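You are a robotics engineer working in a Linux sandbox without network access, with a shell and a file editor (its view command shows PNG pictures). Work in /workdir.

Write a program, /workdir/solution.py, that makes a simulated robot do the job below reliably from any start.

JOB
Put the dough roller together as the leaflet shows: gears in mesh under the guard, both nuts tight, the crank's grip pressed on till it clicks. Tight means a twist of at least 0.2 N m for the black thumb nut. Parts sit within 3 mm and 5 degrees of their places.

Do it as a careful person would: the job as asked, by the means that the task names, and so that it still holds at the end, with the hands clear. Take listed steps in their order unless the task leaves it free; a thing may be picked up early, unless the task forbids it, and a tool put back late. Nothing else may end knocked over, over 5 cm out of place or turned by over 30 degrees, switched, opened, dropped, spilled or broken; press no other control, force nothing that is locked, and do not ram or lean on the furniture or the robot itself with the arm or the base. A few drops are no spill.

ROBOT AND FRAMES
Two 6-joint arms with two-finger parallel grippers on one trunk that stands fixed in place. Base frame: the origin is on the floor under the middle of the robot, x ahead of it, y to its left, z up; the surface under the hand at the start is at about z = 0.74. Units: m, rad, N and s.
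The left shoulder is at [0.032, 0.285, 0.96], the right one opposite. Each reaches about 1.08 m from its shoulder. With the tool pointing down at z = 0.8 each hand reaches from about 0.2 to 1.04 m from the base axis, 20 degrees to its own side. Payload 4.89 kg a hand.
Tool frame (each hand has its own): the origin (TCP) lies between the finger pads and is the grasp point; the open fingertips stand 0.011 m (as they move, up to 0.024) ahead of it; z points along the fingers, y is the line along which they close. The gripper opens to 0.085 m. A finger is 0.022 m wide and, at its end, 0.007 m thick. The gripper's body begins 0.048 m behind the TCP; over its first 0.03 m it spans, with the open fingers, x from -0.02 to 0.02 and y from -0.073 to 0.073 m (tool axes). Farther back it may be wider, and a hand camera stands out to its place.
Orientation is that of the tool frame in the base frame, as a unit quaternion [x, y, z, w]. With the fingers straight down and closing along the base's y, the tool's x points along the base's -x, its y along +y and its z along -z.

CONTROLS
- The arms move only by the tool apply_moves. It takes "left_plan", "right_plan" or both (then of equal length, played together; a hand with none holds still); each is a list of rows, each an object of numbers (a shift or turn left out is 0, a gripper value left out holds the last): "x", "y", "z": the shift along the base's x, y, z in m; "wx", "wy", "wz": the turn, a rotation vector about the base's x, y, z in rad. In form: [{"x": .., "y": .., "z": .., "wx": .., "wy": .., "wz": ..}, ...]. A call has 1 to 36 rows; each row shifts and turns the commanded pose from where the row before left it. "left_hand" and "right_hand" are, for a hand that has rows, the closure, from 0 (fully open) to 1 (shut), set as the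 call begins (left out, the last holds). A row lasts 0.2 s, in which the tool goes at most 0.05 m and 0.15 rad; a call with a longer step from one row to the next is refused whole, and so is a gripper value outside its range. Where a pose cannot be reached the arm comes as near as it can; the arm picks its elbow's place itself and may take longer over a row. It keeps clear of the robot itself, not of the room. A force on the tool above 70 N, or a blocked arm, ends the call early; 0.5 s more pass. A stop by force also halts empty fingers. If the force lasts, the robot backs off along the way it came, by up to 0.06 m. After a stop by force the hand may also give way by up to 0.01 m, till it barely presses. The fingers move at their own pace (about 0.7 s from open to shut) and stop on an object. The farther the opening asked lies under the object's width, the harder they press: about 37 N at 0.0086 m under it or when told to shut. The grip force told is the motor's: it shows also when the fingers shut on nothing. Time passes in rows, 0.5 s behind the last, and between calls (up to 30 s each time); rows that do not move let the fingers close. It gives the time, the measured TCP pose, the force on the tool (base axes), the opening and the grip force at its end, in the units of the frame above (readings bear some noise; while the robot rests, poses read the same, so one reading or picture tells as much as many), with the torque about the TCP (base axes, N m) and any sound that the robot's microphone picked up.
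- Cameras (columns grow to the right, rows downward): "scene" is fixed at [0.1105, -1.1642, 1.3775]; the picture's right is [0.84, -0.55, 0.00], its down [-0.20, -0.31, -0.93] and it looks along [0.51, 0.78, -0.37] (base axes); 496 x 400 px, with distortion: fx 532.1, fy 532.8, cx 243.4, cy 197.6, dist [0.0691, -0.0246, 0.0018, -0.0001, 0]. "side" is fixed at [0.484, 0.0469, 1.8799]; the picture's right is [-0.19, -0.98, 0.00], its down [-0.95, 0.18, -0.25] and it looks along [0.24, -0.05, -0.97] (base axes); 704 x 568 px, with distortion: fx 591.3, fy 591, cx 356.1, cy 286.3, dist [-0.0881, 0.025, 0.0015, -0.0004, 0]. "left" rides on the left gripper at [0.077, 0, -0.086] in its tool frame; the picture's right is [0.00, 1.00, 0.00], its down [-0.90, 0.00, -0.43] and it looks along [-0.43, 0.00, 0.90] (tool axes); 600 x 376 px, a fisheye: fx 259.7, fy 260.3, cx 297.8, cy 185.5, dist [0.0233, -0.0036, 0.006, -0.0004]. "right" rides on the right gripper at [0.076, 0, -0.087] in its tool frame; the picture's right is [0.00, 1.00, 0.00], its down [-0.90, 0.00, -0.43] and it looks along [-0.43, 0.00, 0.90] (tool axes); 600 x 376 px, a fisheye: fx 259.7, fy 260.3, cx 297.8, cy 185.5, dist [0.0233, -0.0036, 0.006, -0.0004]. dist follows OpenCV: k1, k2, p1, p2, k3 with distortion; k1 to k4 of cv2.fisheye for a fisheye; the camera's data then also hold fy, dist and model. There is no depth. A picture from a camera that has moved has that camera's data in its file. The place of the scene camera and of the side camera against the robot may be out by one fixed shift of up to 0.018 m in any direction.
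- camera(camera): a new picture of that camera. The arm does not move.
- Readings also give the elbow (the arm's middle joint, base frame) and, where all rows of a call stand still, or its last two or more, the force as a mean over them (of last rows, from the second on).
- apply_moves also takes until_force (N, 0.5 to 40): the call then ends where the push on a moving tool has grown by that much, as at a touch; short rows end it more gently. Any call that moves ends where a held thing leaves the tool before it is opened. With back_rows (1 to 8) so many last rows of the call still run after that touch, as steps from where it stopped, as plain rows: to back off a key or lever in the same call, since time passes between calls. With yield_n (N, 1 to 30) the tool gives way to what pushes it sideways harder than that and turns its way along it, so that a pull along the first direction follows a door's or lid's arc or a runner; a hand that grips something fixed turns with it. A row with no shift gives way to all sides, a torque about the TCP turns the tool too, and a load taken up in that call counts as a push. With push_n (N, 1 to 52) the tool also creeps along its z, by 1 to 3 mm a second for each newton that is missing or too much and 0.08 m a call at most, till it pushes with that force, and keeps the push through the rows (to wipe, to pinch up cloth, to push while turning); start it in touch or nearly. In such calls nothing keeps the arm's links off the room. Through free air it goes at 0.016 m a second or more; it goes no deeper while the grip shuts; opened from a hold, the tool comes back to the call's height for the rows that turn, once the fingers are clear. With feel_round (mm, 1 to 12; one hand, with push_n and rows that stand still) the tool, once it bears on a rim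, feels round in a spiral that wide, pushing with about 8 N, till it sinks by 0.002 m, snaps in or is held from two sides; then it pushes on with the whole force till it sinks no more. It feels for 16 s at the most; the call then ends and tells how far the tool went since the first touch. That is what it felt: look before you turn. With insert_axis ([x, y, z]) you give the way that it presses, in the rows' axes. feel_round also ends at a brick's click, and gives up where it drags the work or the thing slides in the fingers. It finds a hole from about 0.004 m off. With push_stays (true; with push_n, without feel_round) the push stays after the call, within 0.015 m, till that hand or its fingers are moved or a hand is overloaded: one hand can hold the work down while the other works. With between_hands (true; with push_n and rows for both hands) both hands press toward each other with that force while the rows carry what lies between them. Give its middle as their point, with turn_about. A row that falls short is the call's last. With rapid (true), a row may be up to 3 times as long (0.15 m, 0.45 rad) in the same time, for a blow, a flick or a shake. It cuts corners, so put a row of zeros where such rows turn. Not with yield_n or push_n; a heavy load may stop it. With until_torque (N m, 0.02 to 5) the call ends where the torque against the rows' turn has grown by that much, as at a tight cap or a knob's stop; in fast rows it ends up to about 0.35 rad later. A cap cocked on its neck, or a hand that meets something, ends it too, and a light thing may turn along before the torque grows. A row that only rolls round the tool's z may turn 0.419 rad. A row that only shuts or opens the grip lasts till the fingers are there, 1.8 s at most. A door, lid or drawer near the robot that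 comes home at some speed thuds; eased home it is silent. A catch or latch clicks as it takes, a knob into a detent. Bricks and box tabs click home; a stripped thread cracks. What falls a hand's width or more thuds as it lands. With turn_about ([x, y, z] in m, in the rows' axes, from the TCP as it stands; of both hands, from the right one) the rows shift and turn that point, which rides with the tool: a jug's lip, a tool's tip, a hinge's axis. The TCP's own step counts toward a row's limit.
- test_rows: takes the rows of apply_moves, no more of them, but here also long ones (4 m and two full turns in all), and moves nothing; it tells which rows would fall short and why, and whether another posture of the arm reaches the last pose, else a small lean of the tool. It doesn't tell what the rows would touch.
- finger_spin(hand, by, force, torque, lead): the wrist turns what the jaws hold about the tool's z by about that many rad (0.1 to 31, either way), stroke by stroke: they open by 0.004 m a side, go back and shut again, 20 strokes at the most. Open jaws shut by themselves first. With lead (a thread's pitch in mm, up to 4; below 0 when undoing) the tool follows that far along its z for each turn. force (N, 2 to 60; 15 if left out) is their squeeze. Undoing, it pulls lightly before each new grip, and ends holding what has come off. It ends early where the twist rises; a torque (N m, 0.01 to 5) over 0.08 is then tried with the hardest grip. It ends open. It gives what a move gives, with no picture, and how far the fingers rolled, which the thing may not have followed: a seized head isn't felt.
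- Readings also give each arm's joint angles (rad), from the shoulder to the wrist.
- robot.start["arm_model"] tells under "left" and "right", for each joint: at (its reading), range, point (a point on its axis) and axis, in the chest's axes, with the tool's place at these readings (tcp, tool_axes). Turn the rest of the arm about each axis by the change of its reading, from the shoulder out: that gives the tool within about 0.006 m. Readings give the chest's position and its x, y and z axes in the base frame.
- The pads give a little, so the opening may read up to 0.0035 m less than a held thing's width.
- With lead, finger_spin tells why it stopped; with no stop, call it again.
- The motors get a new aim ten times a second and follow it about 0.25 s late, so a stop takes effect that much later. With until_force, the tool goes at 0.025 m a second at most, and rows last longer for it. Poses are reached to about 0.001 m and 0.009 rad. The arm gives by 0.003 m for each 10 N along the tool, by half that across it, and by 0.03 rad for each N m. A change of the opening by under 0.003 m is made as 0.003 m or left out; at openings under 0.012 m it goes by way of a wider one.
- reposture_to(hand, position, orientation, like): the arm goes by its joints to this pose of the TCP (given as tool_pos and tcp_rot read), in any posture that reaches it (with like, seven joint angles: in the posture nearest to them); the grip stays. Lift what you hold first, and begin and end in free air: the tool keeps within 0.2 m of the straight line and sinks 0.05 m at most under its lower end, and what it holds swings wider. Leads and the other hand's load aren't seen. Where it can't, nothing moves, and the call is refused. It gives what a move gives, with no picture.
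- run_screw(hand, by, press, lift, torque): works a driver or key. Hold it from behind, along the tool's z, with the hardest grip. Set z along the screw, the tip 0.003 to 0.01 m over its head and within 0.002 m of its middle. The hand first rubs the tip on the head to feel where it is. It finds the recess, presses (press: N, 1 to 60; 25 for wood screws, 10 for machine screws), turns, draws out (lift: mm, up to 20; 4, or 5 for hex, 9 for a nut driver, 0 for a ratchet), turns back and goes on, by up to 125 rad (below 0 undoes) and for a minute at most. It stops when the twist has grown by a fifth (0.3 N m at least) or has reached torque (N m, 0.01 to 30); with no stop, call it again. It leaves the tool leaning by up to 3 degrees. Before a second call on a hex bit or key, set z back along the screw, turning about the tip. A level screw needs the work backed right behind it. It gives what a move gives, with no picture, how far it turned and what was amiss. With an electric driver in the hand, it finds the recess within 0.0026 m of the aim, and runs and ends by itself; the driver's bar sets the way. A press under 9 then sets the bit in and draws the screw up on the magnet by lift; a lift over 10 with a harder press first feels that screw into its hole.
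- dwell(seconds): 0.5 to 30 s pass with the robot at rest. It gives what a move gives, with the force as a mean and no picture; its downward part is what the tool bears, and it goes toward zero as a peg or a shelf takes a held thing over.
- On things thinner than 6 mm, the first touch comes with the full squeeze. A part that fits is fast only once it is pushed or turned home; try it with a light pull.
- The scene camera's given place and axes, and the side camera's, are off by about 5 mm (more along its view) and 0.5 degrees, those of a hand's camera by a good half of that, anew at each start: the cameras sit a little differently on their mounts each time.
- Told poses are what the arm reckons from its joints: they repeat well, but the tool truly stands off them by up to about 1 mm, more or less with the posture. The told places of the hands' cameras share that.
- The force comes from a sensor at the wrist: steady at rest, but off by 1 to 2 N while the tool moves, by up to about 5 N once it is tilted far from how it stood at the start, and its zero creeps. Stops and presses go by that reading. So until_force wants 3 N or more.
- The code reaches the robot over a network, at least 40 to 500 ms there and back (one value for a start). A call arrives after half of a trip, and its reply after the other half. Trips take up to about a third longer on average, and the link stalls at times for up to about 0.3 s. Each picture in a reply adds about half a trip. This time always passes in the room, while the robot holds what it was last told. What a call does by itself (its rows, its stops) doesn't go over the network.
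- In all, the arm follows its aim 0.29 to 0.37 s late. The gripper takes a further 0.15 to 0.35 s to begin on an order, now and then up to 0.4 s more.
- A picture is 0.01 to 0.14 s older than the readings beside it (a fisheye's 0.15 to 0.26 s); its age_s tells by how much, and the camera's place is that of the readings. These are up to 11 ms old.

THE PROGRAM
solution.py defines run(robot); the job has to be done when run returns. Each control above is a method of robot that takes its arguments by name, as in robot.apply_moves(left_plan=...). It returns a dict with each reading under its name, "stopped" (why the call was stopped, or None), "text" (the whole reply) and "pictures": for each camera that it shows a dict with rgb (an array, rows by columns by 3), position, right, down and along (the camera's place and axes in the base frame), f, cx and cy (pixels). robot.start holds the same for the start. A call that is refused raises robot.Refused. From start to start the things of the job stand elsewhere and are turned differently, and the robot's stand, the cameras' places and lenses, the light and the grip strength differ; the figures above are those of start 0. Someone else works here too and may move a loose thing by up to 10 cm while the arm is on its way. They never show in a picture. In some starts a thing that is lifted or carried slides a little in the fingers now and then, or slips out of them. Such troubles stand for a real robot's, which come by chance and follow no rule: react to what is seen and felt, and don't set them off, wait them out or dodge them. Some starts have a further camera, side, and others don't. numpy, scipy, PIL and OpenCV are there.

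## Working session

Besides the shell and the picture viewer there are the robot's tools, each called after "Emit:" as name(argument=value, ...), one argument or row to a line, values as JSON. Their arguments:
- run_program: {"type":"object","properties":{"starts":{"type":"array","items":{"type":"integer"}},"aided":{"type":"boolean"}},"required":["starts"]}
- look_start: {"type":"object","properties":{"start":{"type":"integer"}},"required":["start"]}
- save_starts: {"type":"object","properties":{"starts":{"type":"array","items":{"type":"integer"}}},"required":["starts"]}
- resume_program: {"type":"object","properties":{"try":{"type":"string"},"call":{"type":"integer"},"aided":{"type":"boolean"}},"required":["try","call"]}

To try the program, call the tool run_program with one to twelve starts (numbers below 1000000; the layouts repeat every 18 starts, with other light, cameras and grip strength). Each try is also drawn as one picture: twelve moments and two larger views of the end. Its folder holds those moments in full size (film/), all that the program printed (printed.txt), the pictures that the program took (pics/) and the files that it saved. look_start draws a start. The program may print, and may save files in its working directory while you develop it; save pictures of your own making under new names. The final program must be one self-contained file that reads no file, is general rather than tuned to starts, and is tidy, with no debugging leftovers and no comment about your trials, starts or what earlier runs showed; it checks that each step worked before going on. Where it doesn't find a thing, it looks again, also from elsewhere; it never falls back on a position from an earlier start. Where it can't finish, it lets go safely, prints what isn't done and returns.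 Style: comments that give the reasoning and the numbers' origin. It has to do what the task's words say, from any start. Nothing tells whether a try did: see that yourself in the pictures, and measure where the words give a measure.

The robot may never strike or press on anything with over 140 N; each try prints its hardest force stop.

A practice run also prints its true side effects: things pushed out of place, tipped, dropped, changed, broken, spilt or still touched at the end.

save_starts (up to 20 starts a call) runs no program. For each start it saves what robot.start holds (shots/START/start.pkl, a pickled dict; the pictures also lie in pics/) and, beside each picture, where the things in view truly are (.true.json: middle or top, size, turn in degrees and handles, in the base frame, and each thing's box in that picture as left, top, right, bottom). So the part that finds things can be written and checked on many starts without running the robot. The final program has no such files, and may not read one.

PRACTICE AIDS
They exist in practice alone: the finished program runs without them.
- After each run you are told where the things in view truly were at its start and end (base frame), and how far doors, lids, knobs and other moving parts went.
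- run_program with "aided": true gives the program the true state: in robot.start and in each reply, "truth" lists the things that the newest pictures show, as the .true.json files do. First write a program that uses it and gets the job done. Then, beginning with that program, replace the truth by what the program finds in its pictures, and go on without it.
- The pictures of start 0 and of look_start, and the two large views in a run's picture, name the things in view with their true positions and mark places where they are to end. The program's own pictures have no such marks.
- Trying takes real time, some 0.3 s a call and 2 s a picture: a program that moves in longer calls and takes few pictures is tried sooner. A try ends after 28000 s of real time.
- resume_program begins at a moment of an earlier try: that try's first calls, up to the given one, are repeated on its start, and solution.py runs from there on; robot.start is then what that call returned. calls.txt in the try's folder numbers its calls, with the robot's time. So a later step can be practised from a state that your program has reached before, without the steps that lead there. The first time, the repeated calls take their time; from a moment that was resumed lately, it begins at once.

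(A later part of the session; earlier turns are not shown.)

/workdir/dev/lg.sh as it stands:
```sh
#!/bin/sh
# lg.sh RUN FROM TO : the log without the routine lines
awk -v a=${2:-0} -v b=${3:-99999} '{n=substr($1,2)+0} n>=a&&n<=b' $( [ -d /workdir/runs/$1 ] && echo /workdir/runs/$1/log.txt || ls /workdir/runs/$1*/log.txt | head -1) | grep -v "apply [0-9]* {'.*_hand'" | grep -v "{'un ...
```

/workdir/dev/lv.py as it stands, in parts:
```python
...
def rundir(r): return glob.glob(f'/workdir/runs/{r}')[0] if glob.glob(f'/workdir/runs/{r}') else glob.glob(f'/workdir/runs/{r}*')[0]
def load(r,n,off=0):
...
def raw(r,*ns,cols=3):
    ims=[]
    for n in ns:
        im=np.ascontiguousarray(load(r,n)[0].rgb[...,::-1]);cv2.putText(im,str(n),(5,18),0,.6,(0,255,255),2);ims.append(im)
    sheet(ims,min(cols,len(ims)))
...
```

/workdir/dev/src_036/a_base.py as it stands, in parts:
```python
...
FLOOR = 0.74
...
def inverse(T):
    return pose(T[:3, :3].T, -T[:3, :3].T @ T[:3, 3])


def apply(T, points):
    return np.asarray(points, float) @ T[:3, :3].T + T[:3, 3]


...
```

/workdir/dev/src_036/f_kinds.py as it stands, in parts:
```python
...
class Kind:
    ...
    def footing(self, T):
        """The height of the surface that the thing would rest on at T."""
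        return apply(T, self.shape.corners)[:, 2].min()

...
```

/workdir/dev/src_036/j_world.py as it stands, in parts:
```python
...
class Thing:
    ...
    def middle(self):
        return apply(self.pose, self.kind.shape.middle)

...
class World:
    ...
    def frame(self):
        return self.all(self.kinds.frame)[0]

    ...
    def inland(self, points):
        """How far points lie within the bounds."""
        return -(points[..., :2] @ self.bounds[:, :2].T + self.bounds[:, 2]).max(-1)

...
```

View /workdir/runs/036_start103/film.png

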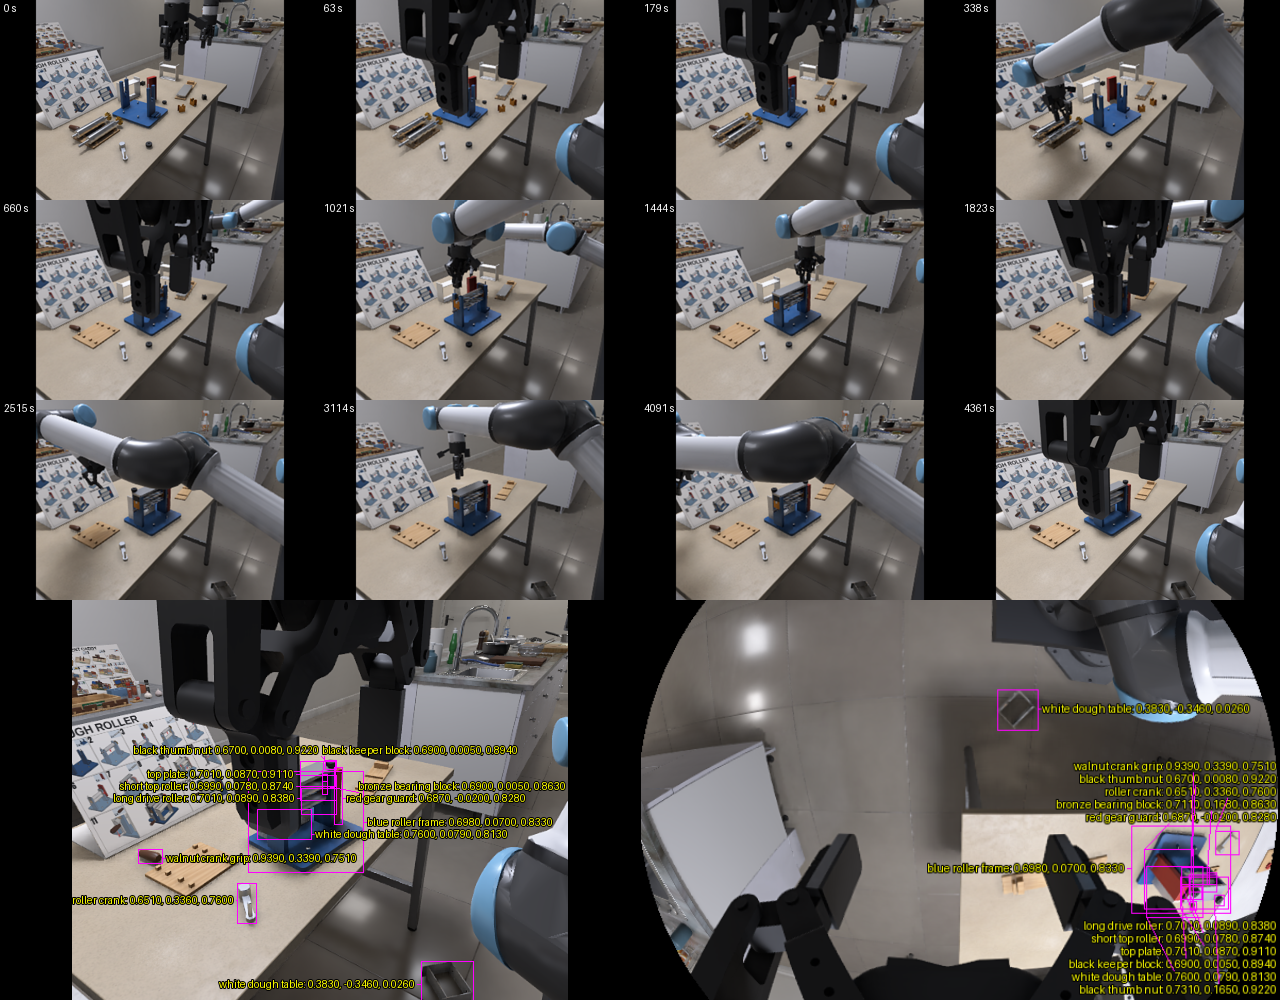

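```bash
cd /workdir; dev/lg.sh 036_start103 536 570 230; ls runs/036_start103/o_5[4-7]*; grep -E "^(5[5-6][0-9])[^0-9]" runs/036_start103/calls.txt | cut -c1-150
```

```text
[539] frame q1.11 [ 0.08 -0.19 -0.17] [ 0.01 0.01 -0.01]
[539] fitted dough table q1.32 [-1.25 -0. -0.78] [-0. 0.24 -0.53] seat [-1.25 60. 14.22]
[539] STEP do dough table t=1822.6 cpu132
[543] measure dough table [541, 543] True q0.88 lead181 [-0.43 -0.11 -0.05] [-0.03 -0.05 0.42]
[543] grab right dough table lean15 w4.0 play9 [-66.9 -1.29 103.17]
[546] measure dough table [546] True q1.05 lead241 [-0.63 -0.65 -0.01] [ 0.03 -0.06 -0.72]
[553] frame q1.08 [-0.19 0.3 0.47] [ 0.02 -0.02 0.14]
[553] HELD 1 186 203 [-0.32 0.17 0.82 -0.43 0.07 -0.13] 1.28 1.34
[553] held q1.28 [ 0.52 -0.86 3.04] [ 1.06 -0.05 0.05]
[556] settle 3 [-0.07 -0.26 -0.1 ] [ 0.03 0.17 -0.07]
[557] frame q1.03 [-0.27 0.15 -0.01] [ 0. -0. 0.05]
[557] HELD 1 195 202 [-0.18 0.19 0.45 -0.27 0.06 -0.15] 1.3 1.32
[557] held q1.30 [-0.19 0.06 0.65] [-0.17 0.04 -0.09]
[560] settle 3 [ 0.04 0.48 -0.33] [0.26 0.08 0.14]
[561] . apply 9 {'uf': 7.0} t=1872.9 F[ 0.3 -0.3 -0.5] M[0. 0.02 0.02] w0.0 stopped in row 6 (right hand): the held thing left the tool; the commanded pose is now the measured one thud
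[562] SETBACK stopped in row 6 (right hand): the held thing left the tool; the commanded pose is now the measured one < do fill fit_in guarded >
[570] measure frame [568, 570] True q0.94 lead30 [ 1.15 -0.04 -0.3 ] [-0.03 0.04 -0.35]
[570] FIND AGAIN dough table
runs/036_start103/o_543_m.jpg
runs/036_start103/o_546_m.jpg
runs/036_start103/o_553_h.jpg
runs/036_start103/o_557_h.jpg
runs/036_start103/o_570_m.jpg
550 1848.6 s apply_moves
551 1856.7 s apply_moves
552 1858.1 s apply_moves
553 1858.2 s camera
554 1861.5 s apply_moves
555 1863.1 s apply_moves
556 1864.7 s apply_moves
557 1864.7 s camera
558 1868.0 s apply_moves
559 1869.6 s apply_moves
560 1871.2 s apply_moves
561 1872.9 s apply_moves
562 1874.9 s apply_moves
563 1876.9 s apply_moves
564 1878.9 s apply_moves
565 1886.7 s apply_moves
566 1892.5 s apply_moves
567 1894.9 s apply_moves
568 1895.0 s camera
569 1899.8 s apply_moves
```

```bash
cd /workdir/dev; cat > t.py <<'E'
from lv import *
vs=sorted(int(f.split('_')[-1][:-4]) for f in glob.glob(rundir('036_start103')+'/v_*.pkl'))
ns=[v for v in vs if 545<v<573]; print(ns)
raw('036_start103',*ns[:9])
E
python3 t.py
```

```text
[546, 553, 557, 568, 570, 572]
```

View /workdir/dev/m.png

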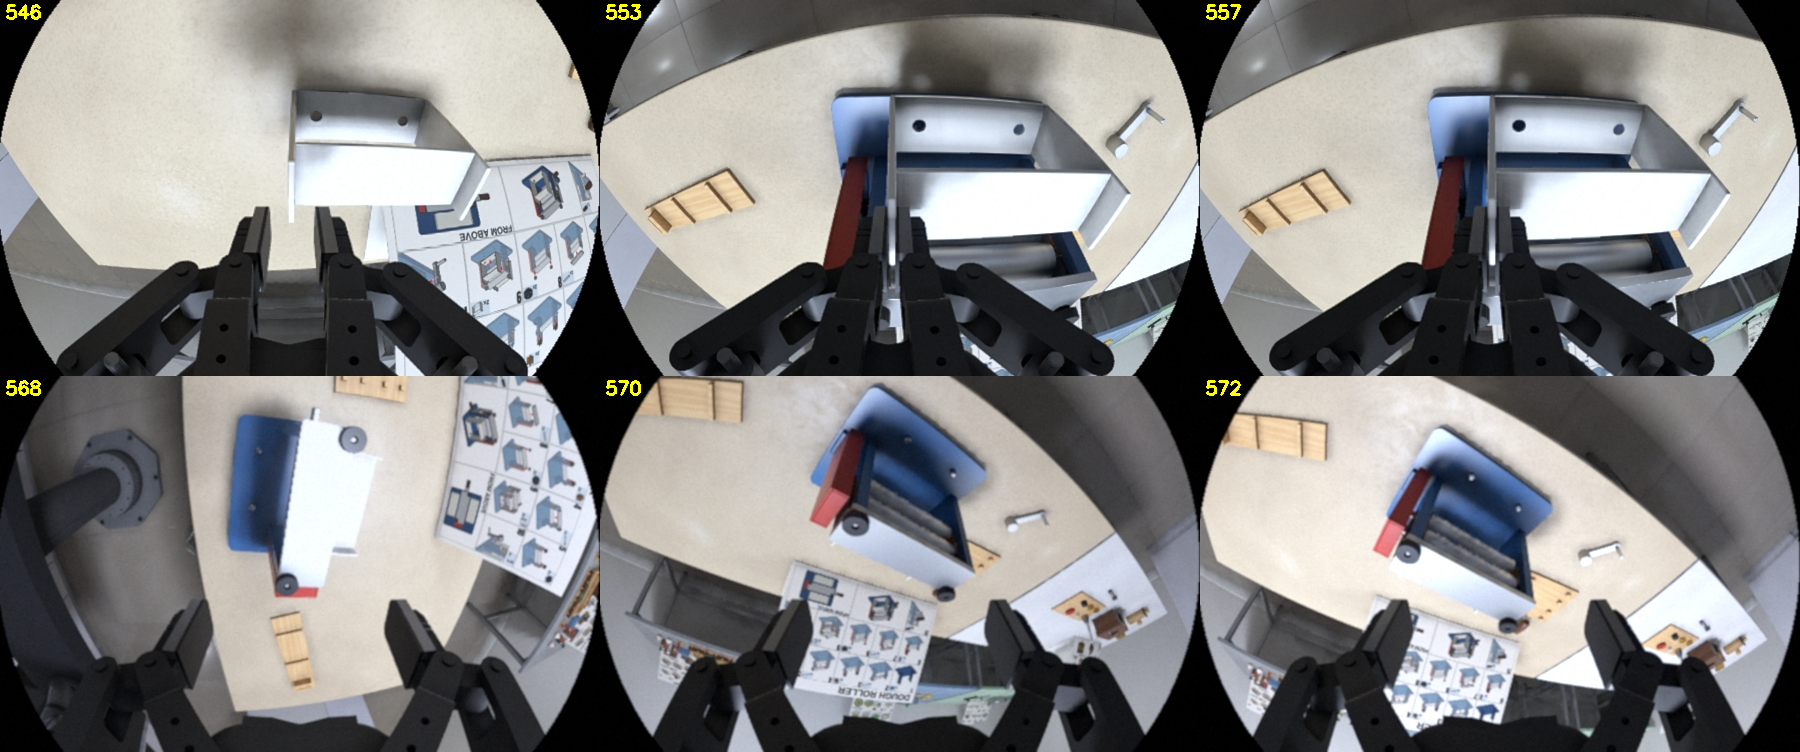

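```bash
cd /workdir; cat src/p_site.py; cd dev; cat > t.py <<'E'
from lv import *
v,W=load('036_start103',557)
F=W.frame.pose; print(F[:3,3],np.degrees(np.arctan2(F[1,0],F[0,0])))
print('held',v.load[0].middle, apply(inverse(F),v.load[0].middle)*1e3, (v.load[0].kind.footing(v.load[0].pose)-FLOOR)*1e3)
for t in W.things: print(t.kind.name,t.middle.round(3),W.inland(t.middle).round(3))
E
python3 t.py
```

```text
# ---------------------------------------------------------------------------------------------
# A good site for the frame
# ---------------------------------------------------------------------------------------------

class Siting:
    """The nuts need an upright tool and the crank a leaning one from beyond the frame's end. Where
    the arms cannot do that as the frame stands, they first lift it to a site where they can."""

    # Costs, in the units of a grasp's awkwardness: of moving the frame, and of clearing a part away.
    MOVE_COST, CLEARING_COST = 6.0, 4.0
    # The frame is lifted as little as will do: off the table, over the boards, or over the small parts.
    LIFTS = 0.01, 0.04, 0.062
    # Tool poses (x and z in mm, lean in degrees) that stand for the work on nuts, guard, crank and grip.
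    KEY_POSES = (-82, 200, 0), (107, 190, 0), (-115, 105, 45), (-150, 45, 25)

    def __init__(self, handler, places):
        self.handler, self.places = handler, places
        self.arms, self.world, self.mover, self.eyes = handler.arms, handler.world, handler.mover, handler.eyes

    def _gaps(self, sites, thing, above=0.0):
        """For each site, the level gap from the frame's base to those parts of a thing that are so high."""
        points = apply(thing.pose, some(np.r_[thing.kind.shape.edges[:, :3], thing.kind.shape.corners], 200))
        points = points[points[:, 2] > FLOOR + above, :2].astype(np.float32)
        middle, half = self.world.frame.kind.shape.boxes[0]
        centres, axes = (sites[:, :2, :3] @ middle + sites[:, :2, 3]).astype(np.float32), sites[:, :2, :2]
        beyond = np.abs((points - centres[:, None]) @ axes.astype(np.float32)) - half[:2].astype(np.float32)
        return np.linalg.norm(np.maximum(beyond, 0), axis=-1).min(1, initial=1.0)

    def _candidates(self):
        """Sites that lie on the table and off all fixtures, with the likeliest first."""
        world, frame = self.world, self.world.frame
        steps = np.arange(-0.3, 0.301, 0.02)
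        x, y, yaw = (a.ravel() for a in np.meshgrid(steps, steps, np.arange(-110, 111, 10)))
        sites = np.tile(frame.pose, (len(x), 1, 1))
        sites[:, :3, :3] = Rotation.from_rotvec(np.radians(yaw)[:, None] * EZ).as_matrix() @ frame.pose[:3, :3]
        sites[:, :2, 3] += np.c_[x, y]
        costs = 4 * np.hypot(x, y) + np.abs(yaw) / 60
        corners = frame.kind.shape.solids[0].corners
        keep = world.inland(placed(sites, np.c_[corners[:16], np.zeros(16)])).min(1) > 0
        # What lies on the boards stays there until its turn comes.
        perched = world.kinds.drive, world.kinds.top, world.kinds.plate
        for thing in world.things:
            if thing is not frame:
                sites, costs = sites[keep], costs[keep]
                gaps = self._gaps(sites, thing)
                keep = (thing in world.loose and thing.kind not in perched) | (gaps > 0.015)
                costs += self.CLEARING_COST * (gaps < 0.02)
        sites, costs = sites[keep], costs[keep]
        for x, z, lean in self.KEY_POSES:
            tools = sites[:, None] @ (at(x, 0, z) @ turn(EY, 180 - lean) @ np.array(spun(EZ, 2)))
            better, worse = np.sort([strain(joints_for(hand, tools)).min(1) for hand in HANDS], 0)
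            costs += 3 * better + np.minimum(worse, 1.5)
        order = np.argsort(costs)
        return sites[order[np.isfinite(costs[order])]]

    def _machine(self, site, steps=None):
        """The fixtures, and the frame at a site with the parts of so many steps."""
        frame = self.world.frame
        return (self.world.items(frame, *self.world.loose) + [(frame.kind.shape, site)]
                + [(place.kind.shape, site @ place.seat) for place in self.places[:steps]])

    def _work_cost(self, site, starts, waysides):
        """The cost of all steps with the frame at a site; infinite if one of them cannot be done."""
        total = pressing_stop(site, site @ self.places[-1].seat, self._machine(site)).cheapest()[0]
        # The last steps are the likeliest to be out of reach.
        stops = []
        for k, place in list(enumerate(self.places))[::-1]:
            stops.append(place.stop(site, self._machine(site, k)))
            total += stops[-1].cheapest()[0] / 2
            if not np.isfinite(total):
                return np.inf
        # A part that cannot be brought as things lie now may yet be, once its neighbours are gone.
        return total + sum(np.mean([min(best_chain(start, stop, waysides)[0], 10 * REGRASP_COST)
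                                    for start in starts if start.kind is stop.kind]) for stop in stops) / 2

    def _shut_in(self, site):
        """The parts that would be hard to get at when their turn comes, with the machine grown beside them."""
        steps = {place.kind: k for k, place in enumerate(self.places)}

        def hard(thing):
            now, then = (taking_stop(thing, items)
                         for items in (self.world.items(thing), self._machine(site, steps[thing.kind])))
            return len(then.way) > 1 or then.cheapest()[0] > now.cheapest()[0] + self.CLEARING_COST

        return [thing for thing in self.world.loose if self._gaps(site[None], thing)[0] < 0.12 and hard(thing)]

    def _path(self, site, lift):
        here, up = self.world.frame.pose, lift * EZ
        return [here, moved(here, up), *line_between(moved(here, up), moved(site, up), 0.012, 0.06)]

    def _holds(self, path):
        """The best grasps of the two free prongs with which both arms can follow the path, or None."""
        frame = self.world.frame
        kind, poses = frame.kind, some(np.array(path), 8)
        tools = poses[:, None] @ kind.grasps
        joints = {hand: joints_for(hand, tools) for hand in HANDS}
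        left, right = (strain(joints[hand]).max(0) + 3 * (1 + tools[0, :, 2, 2]) for hand in HANDS)
        costs = np.where(np.outer(kind.grasps[:, 0, 3], kind.grasps[:, 0, 3]) < 0, left[:, None] + right, np.inf)
        obstacles = Obstacles(self.world.items(frame))
        for pair in zip(*np.unravel_index(np.argsort(costs, axis=None), costs.shape)):
            if not np.isfinite(costs[pair]):
                break
            arms = [stout_spheres(hand, joints[hand][:, j]) for hand, j in zip(HANDS, pair)]
            if sphere_gap(*arms) > Obstacles.ARM_GAP and min(map(obstacles.clearance, arms)) > 0.015:
                return pair
        return None

    def _route(self, site):
        """The cheapest way to a site: its cost, its poses, and the parts to be cleared away first."""
        world, routes = self.world, []
        for lift in self.LIFTS:
            path = np.array(self._path(site, lift))
            hit = [thing for thing in world.things if thing is not world.frame and (
                self._gaps(path[2:], thing, lift - 0.008).min() < min(0.012, self._gaps(path[:1], thing)[0] - MM)
                or self._gaps(site[None], thing)[0] < (0.02 if thing in world.loose else 0.01))]
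            if all(thing in world.loose for thing in hit):
                routes.append((self.CLEARING_COST * len(hit) + 40 * lift + 0.05 * len(path), list(path), hit))
        return min(routes, key=lambda route: route[0], default=(np.inf, None, None))

    def choose(self):
        """The best site, or None if the frame is best left where it is."""
        world = self.world
        starts = [Stop(thing.kind, thing.pose, world.items(*world.loose)) for thing in world.loose]
        waysides = functools.cache(lambda kind: self.handler.free_stops(world.all(kind)[0]))
        best, lowest = None, self._work_cost(world.frame.pose, starts, waysides)
        tried, weighed = [], 0
        for site in self._candidates():
            if weighed == 8 or len(tried) == 150:
                break
            if not any(distance < 0.035 and angle < 15 for distance, angle in (gap_between(site, T) for T in tried)):
                tried.append(site)
                cost, path, _ = self._route(site)
                if np.isfinite(cost) and self._holds(path):
                    cost += self.MOVE_COST + self._work_cost(site, starts, waysides)
                    weighed += np.isfinite(cost)
                    if cost < lowest:
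                        best, lowest = site, cost
        if not np.isfinite(lowest):
            raise Setback("there is no site for the frame at which all steps are in reach")
        return best

    def arrange(self):
        """Makes room round the frame's site, and carries it there unless it is best left where it is."""
        site, frame = self.choose(), self.world.frame
        if site is not None:
            self.eyes.inspect(frame)
        for _ in range(len(self.world.loose)):
            final = frame.pose if site is None else site
            cost, path, hit = (0, [], []) if site is None else self._route(site)
            if not np.isfinite(cost):
                break
            hit = hit or self._shut_in(final)
            if not hit:
                if site is not None:
                    self._carry(path, site)
                return
            keep_out = self._machine(final) + [(frame.kind.shape, grounded(T)) for T in path[1::3]]
            if not self.handler.set_aside(hit[0], keep_out):
                break
        raise Setback("the way for the frame is not free")

    def _carry(self, path, site):
        """Lifts the frame by its two free prongs, one in each hand, and sets it down at the site."""
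        arms, frame, pair = self.arms, self.world.frame, self._holds(path)
        if not pair:
            raise Setback("the hands cannot carry the frame")
        width, play, holding = frame.kind.widths[0], Stop.PLAYS[0], []
        try:
            for hand, j in zip(HANDS, pair):
                self.handler.grab(hand, frame, j, play, alone=not holding)
                holding.append(hand)
            grasps = {hand: inverse(path[0]) @ arms.aim[hand] for hand in HANDS}
            # The arms give under the weight by some millimetres, so the first of the lift is slow.
            poses = line_between(path[0], path[1], 0.005) + path[2:]
            arms.follow({hand: [T @ grasps[hand] for T in poses] for hand in HANDS})
            # Whether or not it got there, it is lowered until the table bears it.
            height = max((arms.aim[hand] @ inverse(grasps[hand]))[2, 3] for hand in HANDS) - FLOOR
            arms.follow({hand: [moved(arms.aim[hand], -down * EZ) for down in np.linspace(0, height, 16)[1:]]
                         for hand in HANDS}, until_force=25)
            self.world.move(frame, grounded(arms.aim["left"] @ inverse(grasps["left"])))
        finally:
            for hand in holding:
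                arms.open_to(hand, width + 2 * play)
            for hand in holding:
                self.handler.withdraw(hand, width + 2 * play)
        for hand in HANDS[::-1]:
            self.mover.park(hand)
        self.eyes.inspect(frame)
        distance, angle = gap_between(frame.pose, site)
        if distance > 0.012 or angle > 6:
            raise Setback("the frame did not get to its site")
[0.7  0.09 0.74] -97.16432590711484
held [0.62 0.1  0.85] [  0.26 -85.17 111.9 ] 54.09774465463557
frame [0.7  0.07 0.83] 0.124
leaflet [1.12 0.18 0.87] 0.097
guard [ 0.69 -0.02  0.83] 0.118
top plate [0.7  0.09 0.91] 0.126
drive roller [0.7  0.09 0.84] 0.126
top roller [0.7  0.08 0.88] 0.125
dough table [0.76 0.08 0.81] 0.186
dough table [0.62 0.1  0.85] 0.041
bronze block [0.71 0.17 0.86] 0.132
bronze block [0.69 0.01 0.86] 0.12
crank grip [0.94 0.34 0.75] 0.072
thumb nut [0.67 0.01 0.92] 0.099
thumb nut [0.73 0.17 0.92] 0.152
keeper [0.71 0.17 0.89] 0.132
keeper [0.69 0.01 0.89] 0.119
crank [0.65 0.34 0.76] 0.039
rollers' rack [0.83 0.31 0.75] 0.113
plate's board [ 0.72 -0.34  0.75] 0.094
```

```bash
cd /workdir; ls; ls dev | head -80; wc -l src/*; ls runs | tail -30
```

```text
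dev
pics
runs
shots
solution.py
src
start0
_e.py
build.sh
c0.py
cal8.pkl
cam.py
col.py
core.py
cover.py
d1.txt
d2.txt
debug.py
det.py
dry.py
dry_a.txt
dry_b.txt
e1.py
e2.py
ed.py
exp1.py
exp2.py
explore.py
fit1.pkl
fit1.py
fit2.pkl
fit2.py
held_019.pkl
held_020.pkl
hx.py
kin0.py
lg.sh
lib0.py
lv.py
m.png
m2.png
m3.png
mock.py
ortho.py
plan.py
pm.py
rv.py
sh.py
side0.png
side1.png
side2.png
src_017
src_019
src_020
src_021
src_024
src_029
src_030
src_031
src_033
src_034
src_036
src_old
st0.pkl
st17.pkl
st3.pkl
stat.py
stop.py
survey_run.py
t.py
t1.py
t10.py
t11.py
t12.py
t13.py
t14.py
t15.py
t16.py
t17.py
t18.py
t2.py
t20.py
t21.py
t22.py
t23.py
t24.py
t25.py
   122 src/a_base.py
   157 src/b_shape.py
    35 src/c_grip.py
   207 src/d_view.py
   133 src/e_parts.py
   181 src/f_kinds.py
   172 src/g_kin.py
   105 src/h_arms.py
   243 src/i_find.py
   136 src/j_world.py
   248 src/k_mover.py
   188 src/l_plan.py
   335 src/m_eyes.py
   234 src/n_hands.py
   139 src/o_places.py
   193 src/p_site.py
   407 src/q_job.py
  3235 total
033_start51
033_start52
033_start55
033_start85
033_start86
034_start100
034_start102
034_start107
034_start89
034_start90
034_start91
034_start92
034_start93
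034_start94
034_start95
034_start96
034_start99
035_start99
036_start101
036_start103
036_start104
036_start105
036_start106
036_start108
036_start109
036_start110
036_start111
036_start112
036_start97
036_start98
```

```bash
cd /workdir; cat src/p_site*; cat src/o_places*
```

```text
# ---------------------------------------------------------------------------------------------
# A good site for the frame
# ---------------------------------------------------------------------------------------------

class Siting:
    """The nuts need an upright tool and the crank a leaning one from beyond the frame's end. Where
    the arms cannot do that as the frame stands, they first lift it to a site where they can."""

    # Costs, in the units of a grasp's awkwardness: of moving the frame, and of clearing a part away.
    MOVE_COST, CLEARING_COST = 6.0, 4.0
    # The frame is lifted as little as will do: off the table, over the boards, or over the small parts.
    LIFTS = 0.01, 0.04, 0.062
    # Tool poses (x and z in mm, lean in degrees) that stand for the work on nuts, guard, crank and grip.
    KEY_POSES = (-82, 200, 0), (107, 190, 0), (-115, 105, 45), (-150, 45, 25)

    def __init__(self, handler, places):
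        self.handler, self.places = handler, places
        self.arms, self.world, self.mover, self.eyes = handler.arms, handler.world, handler.mover, handler.eyes

    def _gaps(self, sites, thing, above=0.0):
        """For each site, the level gap from the frame's base to those parts of a thing that are so high."""
        points = apply(thing.pose, some(np.r_[thing.kind.shape.edges[:, :3], thing.kind.shape.corners], 200))
        points = points[points[:, 2] > FLOOR + above, :2].astype(np.float32)
        middle, half = self.world.frame.kind.shape.boxes[0]
        centres, axes = (sites[:, :2, :3] @ middle + sites[:, :2, 3]).astype(np.float32), sites[:, :2, :2]
        beyond = np.abs((points - centres[:, None]) @ axes.astype(np.float32)) - half[:2].astype(np.float32)
        return np.linalg.norm(np.maximum(beyond, 0), axis=-1).min(1, initial=1.0)

    def _candidates(self):
        """Sites that lie on the table and off all fixtures, with the likeliest first."""
        world, frame = self.world, self.world.frame
        steps = np.arange(-0.3, 0.301, 0.02)
        x, y, yaw = (a.ravel() for a in np.meshgrid(steps, steps, np.arange(-110, 111, 10)))
        sites = np.tile(frame.pose, (len(x), 1, 1))
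        sites[:, :3, :3] = Rotation.from_rotvec(np.radians(yaw)[:, None] * EZ).as_matrix() @ frame.pose[:3, :3]
        sites[:, :2, 3] += np.c_[x, y]
        costs = 4 * np.hypot(x, y) + np.abs(yaw) / 60
        corners = frame.kind.shape.solids[0].corners
        keep = world.inland(placed(sites, np.c_[corners[:16], np.zeros(16)])).min(1) > 0
        # What lies on the boards stays there until its turn comes.
        perched = world.kinds.drive, world.kinds.top, world.kinds.plate
        for thing in world.things:
            if thing is not frame:
                sites, costs = sites[keep], costs[keep]
                gaps = self._gaps(sites, thing)
                keep = (thing in world.loose and thing.kind not in perched) | (gaps > 0.015)
                costs += self.CLEARING_COST * (gaps < 0.02)
        sites, costs = sites[keep], costs[keep]
        for x, z, lean in self.KEY_POSES:
            tools = sites[:, None] @ (at(x, 0, z) @ turn(EY, 180 - lean) @ np.array(spun(EZ, 2)))
            better, worse = np.sort([strain(joints_for(hand, tools)).min(1) for hand in HANDS], 0)
            costs += 3 * better + np.minimum(worse, 1.5)
        order = np.argsort(costs)
        return sites[order[np.isfinite(costs[order])]]

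    def _machine(self, site, steps=None):
        """The fixtures, and the frame at a site with the parts of so many steps."""
        frame = self.world.frame
        return (self.world.items(frame, *self.world.loose) + [(frame.kind.shape, site)]
                + [(place.kind.shape, site @ place.seat) for place in self.places[:steps]])

    def _work_cost(self, site, starts, waysides):
        """The cost of all steps with the frame at a site; infinite if one of them cannot be done."""
        total = pressing_stop(site, site @ self.places[-1].seat, self._machine(site)).cheapest()[0]
        # The last steps are the likeliest to be out of reach.
        stops = []
        for k, place in list(enumerate(self.places))[::-1]:
            stops.append(place.stop(site, self._machine(site, k)))
            total += stops[-1].cheapest()[0] / 2
            if not np.isfinite(total):
                return np.inf
        # A part that cannot be brought as things lie now may yet be, once its neighbours are gone.
        return total + sum(np.mean([min(best_chain(start, stop, waysides)[0], 10 * REGRASP_COST)
                                    for start in starts if start.kind is stop.kind]) for stop in stops) / 2

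    def _shut_in(self, site):
        """The parts that would be hard to get at when their turn comes, with the machine grown beside them."""
        steps = {place.kind: k for k, place in enumerate(self.places)}

        def hard(thing):
            now, then = (taking_stop(thing, items)
                         for items in (self.world.items(thing), self._machine(site, steps[thing.kind])))
            return len(then.way) > 1 or then.cheapest()[0] > now.cheapest()[0] + self.CLEARING_COST

        return [thing for thing in self.world.loose if self._gaps(site[None], thing)[0] < 0.12 and hard(thing)]

    def _path(self, site, lift):
        here, up = self.world.frame.pose, lift * EZ
        return [here, moved(here, up), *line_between(moved(here, up), moved(site, up), 0.012, 0.06)]

    def _holds(self, path):
        """The best grasps of the two free prongs with which both arms can follow the path, or None."""
        frame = self.world.frame
        kind, poses = frame.kind, some(np.array(path), 8)
        tools = poses[:, None] @ kind.grasps
        joints = {hand: joints_for(hand, tools) for hand in HANDS}
        left, right = (strain(joints[hand]).max(0) + 3 * (1 + tools[0, :, 2, 2]) for hand in HANDS)
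        costs = np.where(np.outer(kind.grasps[:, 0, 3], kind.grasps[:, 0, 3]) < 0, left[:, None] + right, np.inf)
        obstacles = Obstacles(self.world.items(frame))
        for pair in zip(*np.unravel_index(np.argsort(costs, axis=None), costs.shape)):
            if not np.isfinite(costs[pair]):
                break
            arms = [stout_spheres(hand, joints[hand][:, j]) for hand, j in zip(HANDS, pair)]
            if sphere_gap(*arms) > Obstacles.ARM_GAP and min(map(obstacles.clearance, arms)) > 0.015:
                return pair
        return None

    def _route(self, site):
        """The cheapest way to a site: its cost, its poses, and the parts to be cleared away first."""
        world, routes = self.world, []
        for lift in self.LIFTS:
            path = np.array(self._path(site, lift))
            hit = [thing for thing in world.things if thing is not world.frame and (
                self._gaps(path[2:], thing, lift - 0.008).min() < min(0.012, self._gaps(path[:1], thing)[0] - MM)
                or self._gaps(site[None], thing)[0] < (0.02 if thing in world.loose else 0.01))]
            if all(thing in world.loose for thing in hit):
                routes.append((self.CLEARING_COST * len(hit) + 40 * lift + 0.05 * len(path), list(path), hit))
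        return min(routes, key=lambda route: route[0], default=(np.inf, None, None))

    def choose(self):
        """The best site, or None if the frame is best left where it is."""
        world = self.world
        starts = [Stop(thing.kind, thing.pose, world.items(*world.loose)) for thing in world.loose]
        waysides = functools.cache(lambda kind: self.handler.free_stops(world.all(kind)[0]))
        best, lowest = None, self._work_cost(world.frame.pose, starts, waysides)
        tried, weighed = [], 0
        for site in self._candidates():
            if weighed == 8 or len(tried) == 150:
                break
            if not any(distance < 0.035 and angle < 15 for distance, angle in (gap_between(site, T) for T in tried)):
                tried.append(site)
                cost, path, _ = self._route(site)
                if np.isfinite(cost) and self._holds(path):
                    cost += self.MOVE_COST + self._work_cost(site, starts, waysides)
                    weighed += np.isfinite(cost)
                    if cost < lowest:
                        best, lowest = site, cost
        if not np.isfinite(lowest):
            raise Setback("there is no site for the frame at which all steps are in reach")
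        return best

    def arrange(self):
        """Makes room round the frame's site, and carries it there unless it is best left where it is."""
        site, frame = self.choose(), self.world.frame
        if site is not None:
            self.eyes.inspect(frame)
        for _ in range(len(self.world.loose)):
            final = frame.pose if site is None else site
            cost, path, hit = (0, [], []) if site is None else self._route(site)
            if not np.isfinite(cost):
                break
            hit = hit or self._shut_in(final)
            if not hit:
                if site is not None:
                    self._carry(path, site)
                return
            keep_out = self._machine(final) + [(frame.kind.shape, grounded(T)) for T in path[1::3]]
            if not self.handler.set_aside(hit[0], keep_out):
                break
        raise Setback("the way for the frame is not free")

    def _carry(self, path, site):
        """Lifts the frame by its two free prongs, one in each hand, and sets it down at the site."""
        arms, frame, pair = self.arms, self.world.frame, self._holds(path)
        if not pair:
            raise Setback("the hands cannot carry the frame")
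        width, play, holding = frame.kind.widths[0], Stop.PLAYS[0], []
        try:
            for hand, j in zip(HANDS, pair):
                self.handler.grab(hand, frame, j, play, alone=not holding)
                holding.append(hand)
            grasps = {hand: inverse(path[0]) @ arms.aim[hand] for hand in HANDS}
            # The arms give under the weight by some millimetres, so the first of the lift is slow.
            poses = line_between(path[0], path[1], 0.005) + path[2:]
            arms.follow({hand: [T @ grasps[hand] for T in poses] for hand in HANDS})
            # Whether or not it got there, it is lowered until the table bears it.
            height = max((arms.aim[hand] @ inverse(grasps[hand]))[2, 3] for hand in HANDS) - FLOOR
            arms.follow({hand: [moved(arms.aim[hand], -down * EZ) for down in np.linspace(0, height, 16)[1:]]
                         for hand in HANDS}, until_force=25)
            self.world.move(frame, grounded(arms.aim["left"] @ inverse(grasps["left"])))
        finally:
            for hand in holding:
                arms.open_to(hand, width + 2 * play)
            for hand in holding:
                self.handler.withdraw(hand, width + 2 * play)
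        for hand in HANDS[::-1]:
            self.mover.park(hand)
        self.eyes.inspect(frame)
        distance, angle = gap_between(frame.pose, site)
        if distance > 0.012 or angle > 6:
            raise Setback("the frame did not get to its site")


# ---------------------------------------------------------------------------------------------
# The leaflet's steps
# ---------------------------------------------------------------------------------------------

def offset(x=0.0, y=0.0, z=0.0, roll=0.0):
    """A twist in the frame's axes from a shift (mm) and a roll (degrees) about the rollers' direction."""
    return np.array([x * MM, y * MM, z * MM, np.radians(roll), 0, 0])


# What to try where a part is blocked. The chamfers catch about 1 mm, and the socket about 3 degrees.
BESIDE = [offset(0.9 * x, 0.9 * y) for x, y in ((1, 0), (-1, 0), (0, 1), (0, -1), (2, 0), (-2, 0), (0, 2), (0, -2))]
BESIDE_END_ON = [offset(0, twist[1] / MM, twist[0] / MM) for twist in BESIDE]
ROLLED = [offset(roll=3.5 * k * s) for k in range(1, 9) for s in (1, -1)]


class Place:
    """Where a part goes and how it gets there, in the frame's axes."""

    def __init__(self, name, kind, seat, way, watch=(0, 0, 0), tries=BESIDE, rest=0):
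        """way holds the shifts (mm) from the seat at which the part is lined up by sight; the last is
        some 4 mm short of its first touch. watch is the side from which the camera sees the fit best.
        rest is how much of the way (mm) may be left when a light push no longer moves the part."""
        self.name, self.kind, self.seat, self.watch = name, kind, seat, np.array(watch)
        self.way, self.tries, self.rest = np.array(way) * MM, itertools.cycle(tries), rest * MM
        self.out = unit(self.way[-1])
        self.thing = None

    @property
    def filled(self):
        return self.thing is not None and self.thing.seat is not None

    def engaged(self, frame, within=np.inf):
        """Whether the part is somewhere on the last stretch of its way in, and within so much of its end."""
        if self.thing is None:
            return False
        off, stretch = self.offset(frame), min(self.way[-1] @ self.out, within)
        return np.linalg.norm(np.cross(off, self.out)) < 0.008 and abs(off @ self.out) < stretch

    def offset(self, frame):
        """The shift of the part's middle from where it belongs."""
        return apply(inverse(frame), self.thing.middle) - apply(self.seat, self.kind.shape.middle)

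    def likely_seats(self, like):
        """Where the part may be once it is let go: at its seat, in the turn nearest to like, or short of it."""
        seat = self.kind.nearest_turn(self.seat, like)
        return [moved(seat, up * self.out) for up in np.arange(0, self.way[-1] @ self.out, 3 * MM)]

    def liking(self, frame, tools):
        return 0.5 * (1 - tools[..., :3, 0] @ frame[:3, :3] @ self.watch)

    def stop(self, frame, items):
        unfit = np.where(self.kind.grasp_costs >= Kind.MAKESHIFT, np.inf, 0)
        return Stop(self.kind, frame @ self.seat, items, self.way @ frame[:3, :3].T,
                    lambda tools: self.liking(frame, tools) + unfit)


class NutPlace(Place):
    def liking(self, frame, tools):
        """The wrist spins a nut about the tool's own axis, so that has to be the stud's."""
        return np.where(tools[..., 2, 2] < -0.999, 0.0, np.inf)


class GripPlace(Place):
    def likely_seats(self, like):
        """A push on the grip may also turn the crank by some degrees."""
        seats = super().likely_seats(like)
        return [round_drive(by) @ seat for by in (0, -3, 3, -6, 6) for seat in seats]


DRIVE_SEAT = at(0, 0, DRIVE_AXIS)
GRIP_ON_CRANK = at(CRANK_THROW, 0, CRANK_THICKNESS)
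# Half of the 30 degrees from tooth to tooth: a gap of the top gear faces a tooth of the lower one.
HALF_PITCH = 15


def crank_seat(roll):
    """The crank on its hexagon, with its socket toward the frame, turned so far from hanging straight down."""
    return DRIVE_SEAT @ turn(EX, roll) @ at(HUB_FACE, 0, 0) @ pose(axes_from(-EX, -EY))


def roll_of(seat):
    """The other way round: how far (degrees) the crank is turned at this seat."""
    return np.degrees(twist_between(crank_seat(0), seat)[3])


def round_drive(degrees):
    """A turn round the drive roller's axis."""
    return DRIVE_SEAT @ turn(EX, degrees) @ inverse(DRIVE_SEAT)


def leaflet_places(kinds):
    """The leaflet's steps 2 to 11 in their order. The ways follow from the measured sizes."""
    def above(*heights):
        return [(0, 0, height) for height in heights]

    ends = ((1, "at the gears' end"), (-1, "at the crank's end"))
    return [
        Place("drive roller", kinds.drive, DRIVE_SEAT, above(115, 17), watch=EX),
        *(Place(f"bronze block {end}", kinds.bronze, at(s * POST_X, 0, BRONZE_FOOT), above(95, 65.5))
          for s, end in ends),
        Place("top roller", kinds.top, at(0, 0, TOP_AXIS) @ turn(EX, HALF_PITCH), above(80, 28), watch=EX,
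              tries=ROLLED[4:6] + BESIDE),
        *(Place(f"keeper {end}", kinds.keeper, at(s * POST_X, 0, KEEPER_FOOT), above(60, 29.5)) for s, end in ends),
        # The guard comes in sideways over its socket, round the gears.
        Place("guard", kinds.guard, at(107.3, 0, GUARD_FOOT), [(40, 0, 25), (0, 0, 18)], watch=EX),
        # Straight over its place, the plate would hide the whole frame from the camera.
        Place("top plate", kinds.plate, at(0, 0, PLATE_FOOT), [(0, 60, 50), (0, 0, 24)]),
        # A nut that has found its stud sinks over half of its 12 mm before the thread begins.
        # One that stays higher stands on the stud's tip, and would fall off as the fingers open.
        *(NutPlace(f"thumb nut {end}", kinds.nut, at(s * POST_X, -s * STUD_Y, NUT_FOOT), above(42, 16), rest=5.5)
          for s, end in ends),
        *(Place("dough table", kinds.table, at(0, s * 60, TABLE_FOOT), [(0, s * 25, 39), (0, 0, 18)], watch=s * EY)
          for s in (1, -1)),
        Place("crank", kinds.crank, crank_seat(0), [(-50, 0, 0), (-24, 0, 0)],
              tries=ROLLED[:4] + BESIDE_END_ON[:4] + ROLLED[4:]),
        GripPlace("crank's grip", kinds.grip, crank_seat(0) @ GRIP_ON_CRANK, [(-55, 0, 0), (-35, 0, 0)],
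                  tries=BESIDE_END_ON, rest=15),
    ]


# On the grip's end, with the fingers' leading edge (11 mm from their middle) just under its axis.
PUSH = Touch([turn(EX, side) @ at(-Touch.SHORT, 0, -3) @ turn(EY, -lean) @ at(-11, 0, 0) @ DOWN @ turn(EZ, roll)
              for side in range(-45, 46, 15) for lean in range(0, 61, 10) for roll in (0, 180)])


# On the top plate between the nuts, and on the base's free corners at the gears' end.
HOLD_SPOTS = (-30, 0, PLATE_FOOT + 8), (40, 0, PLATE_FOOT + 8), (112, 70, BASE_TOP), (112, -70, BASE_TOP)
HOLD_DOWN = Touch([at(x, y, z + Touch.SHORT + 11 * np.sin(np.radians(lean))) @ turn(EZ, side) @ turn(EY, lean)
                   @ DOWN @ turn(EZ, roll) for x, y, z in HOLD_SPOTS
                   for lean in (0, 12, 24) for side in range(0, 360 if lean else 1, 45) for roll in range(0, 360, 45)])

# The fingertips come to the grip's end along its axis, over this length.
PUSH_RUN = 0.012


def pressing_stop(frame, grip, items):
    return Stop(PUSH, pose(frame[:3, :3], apply(grip, GRIP_LENGTH * MM * EZ)), items, [-PUSH_RUN * frame[:3, 0]])
```

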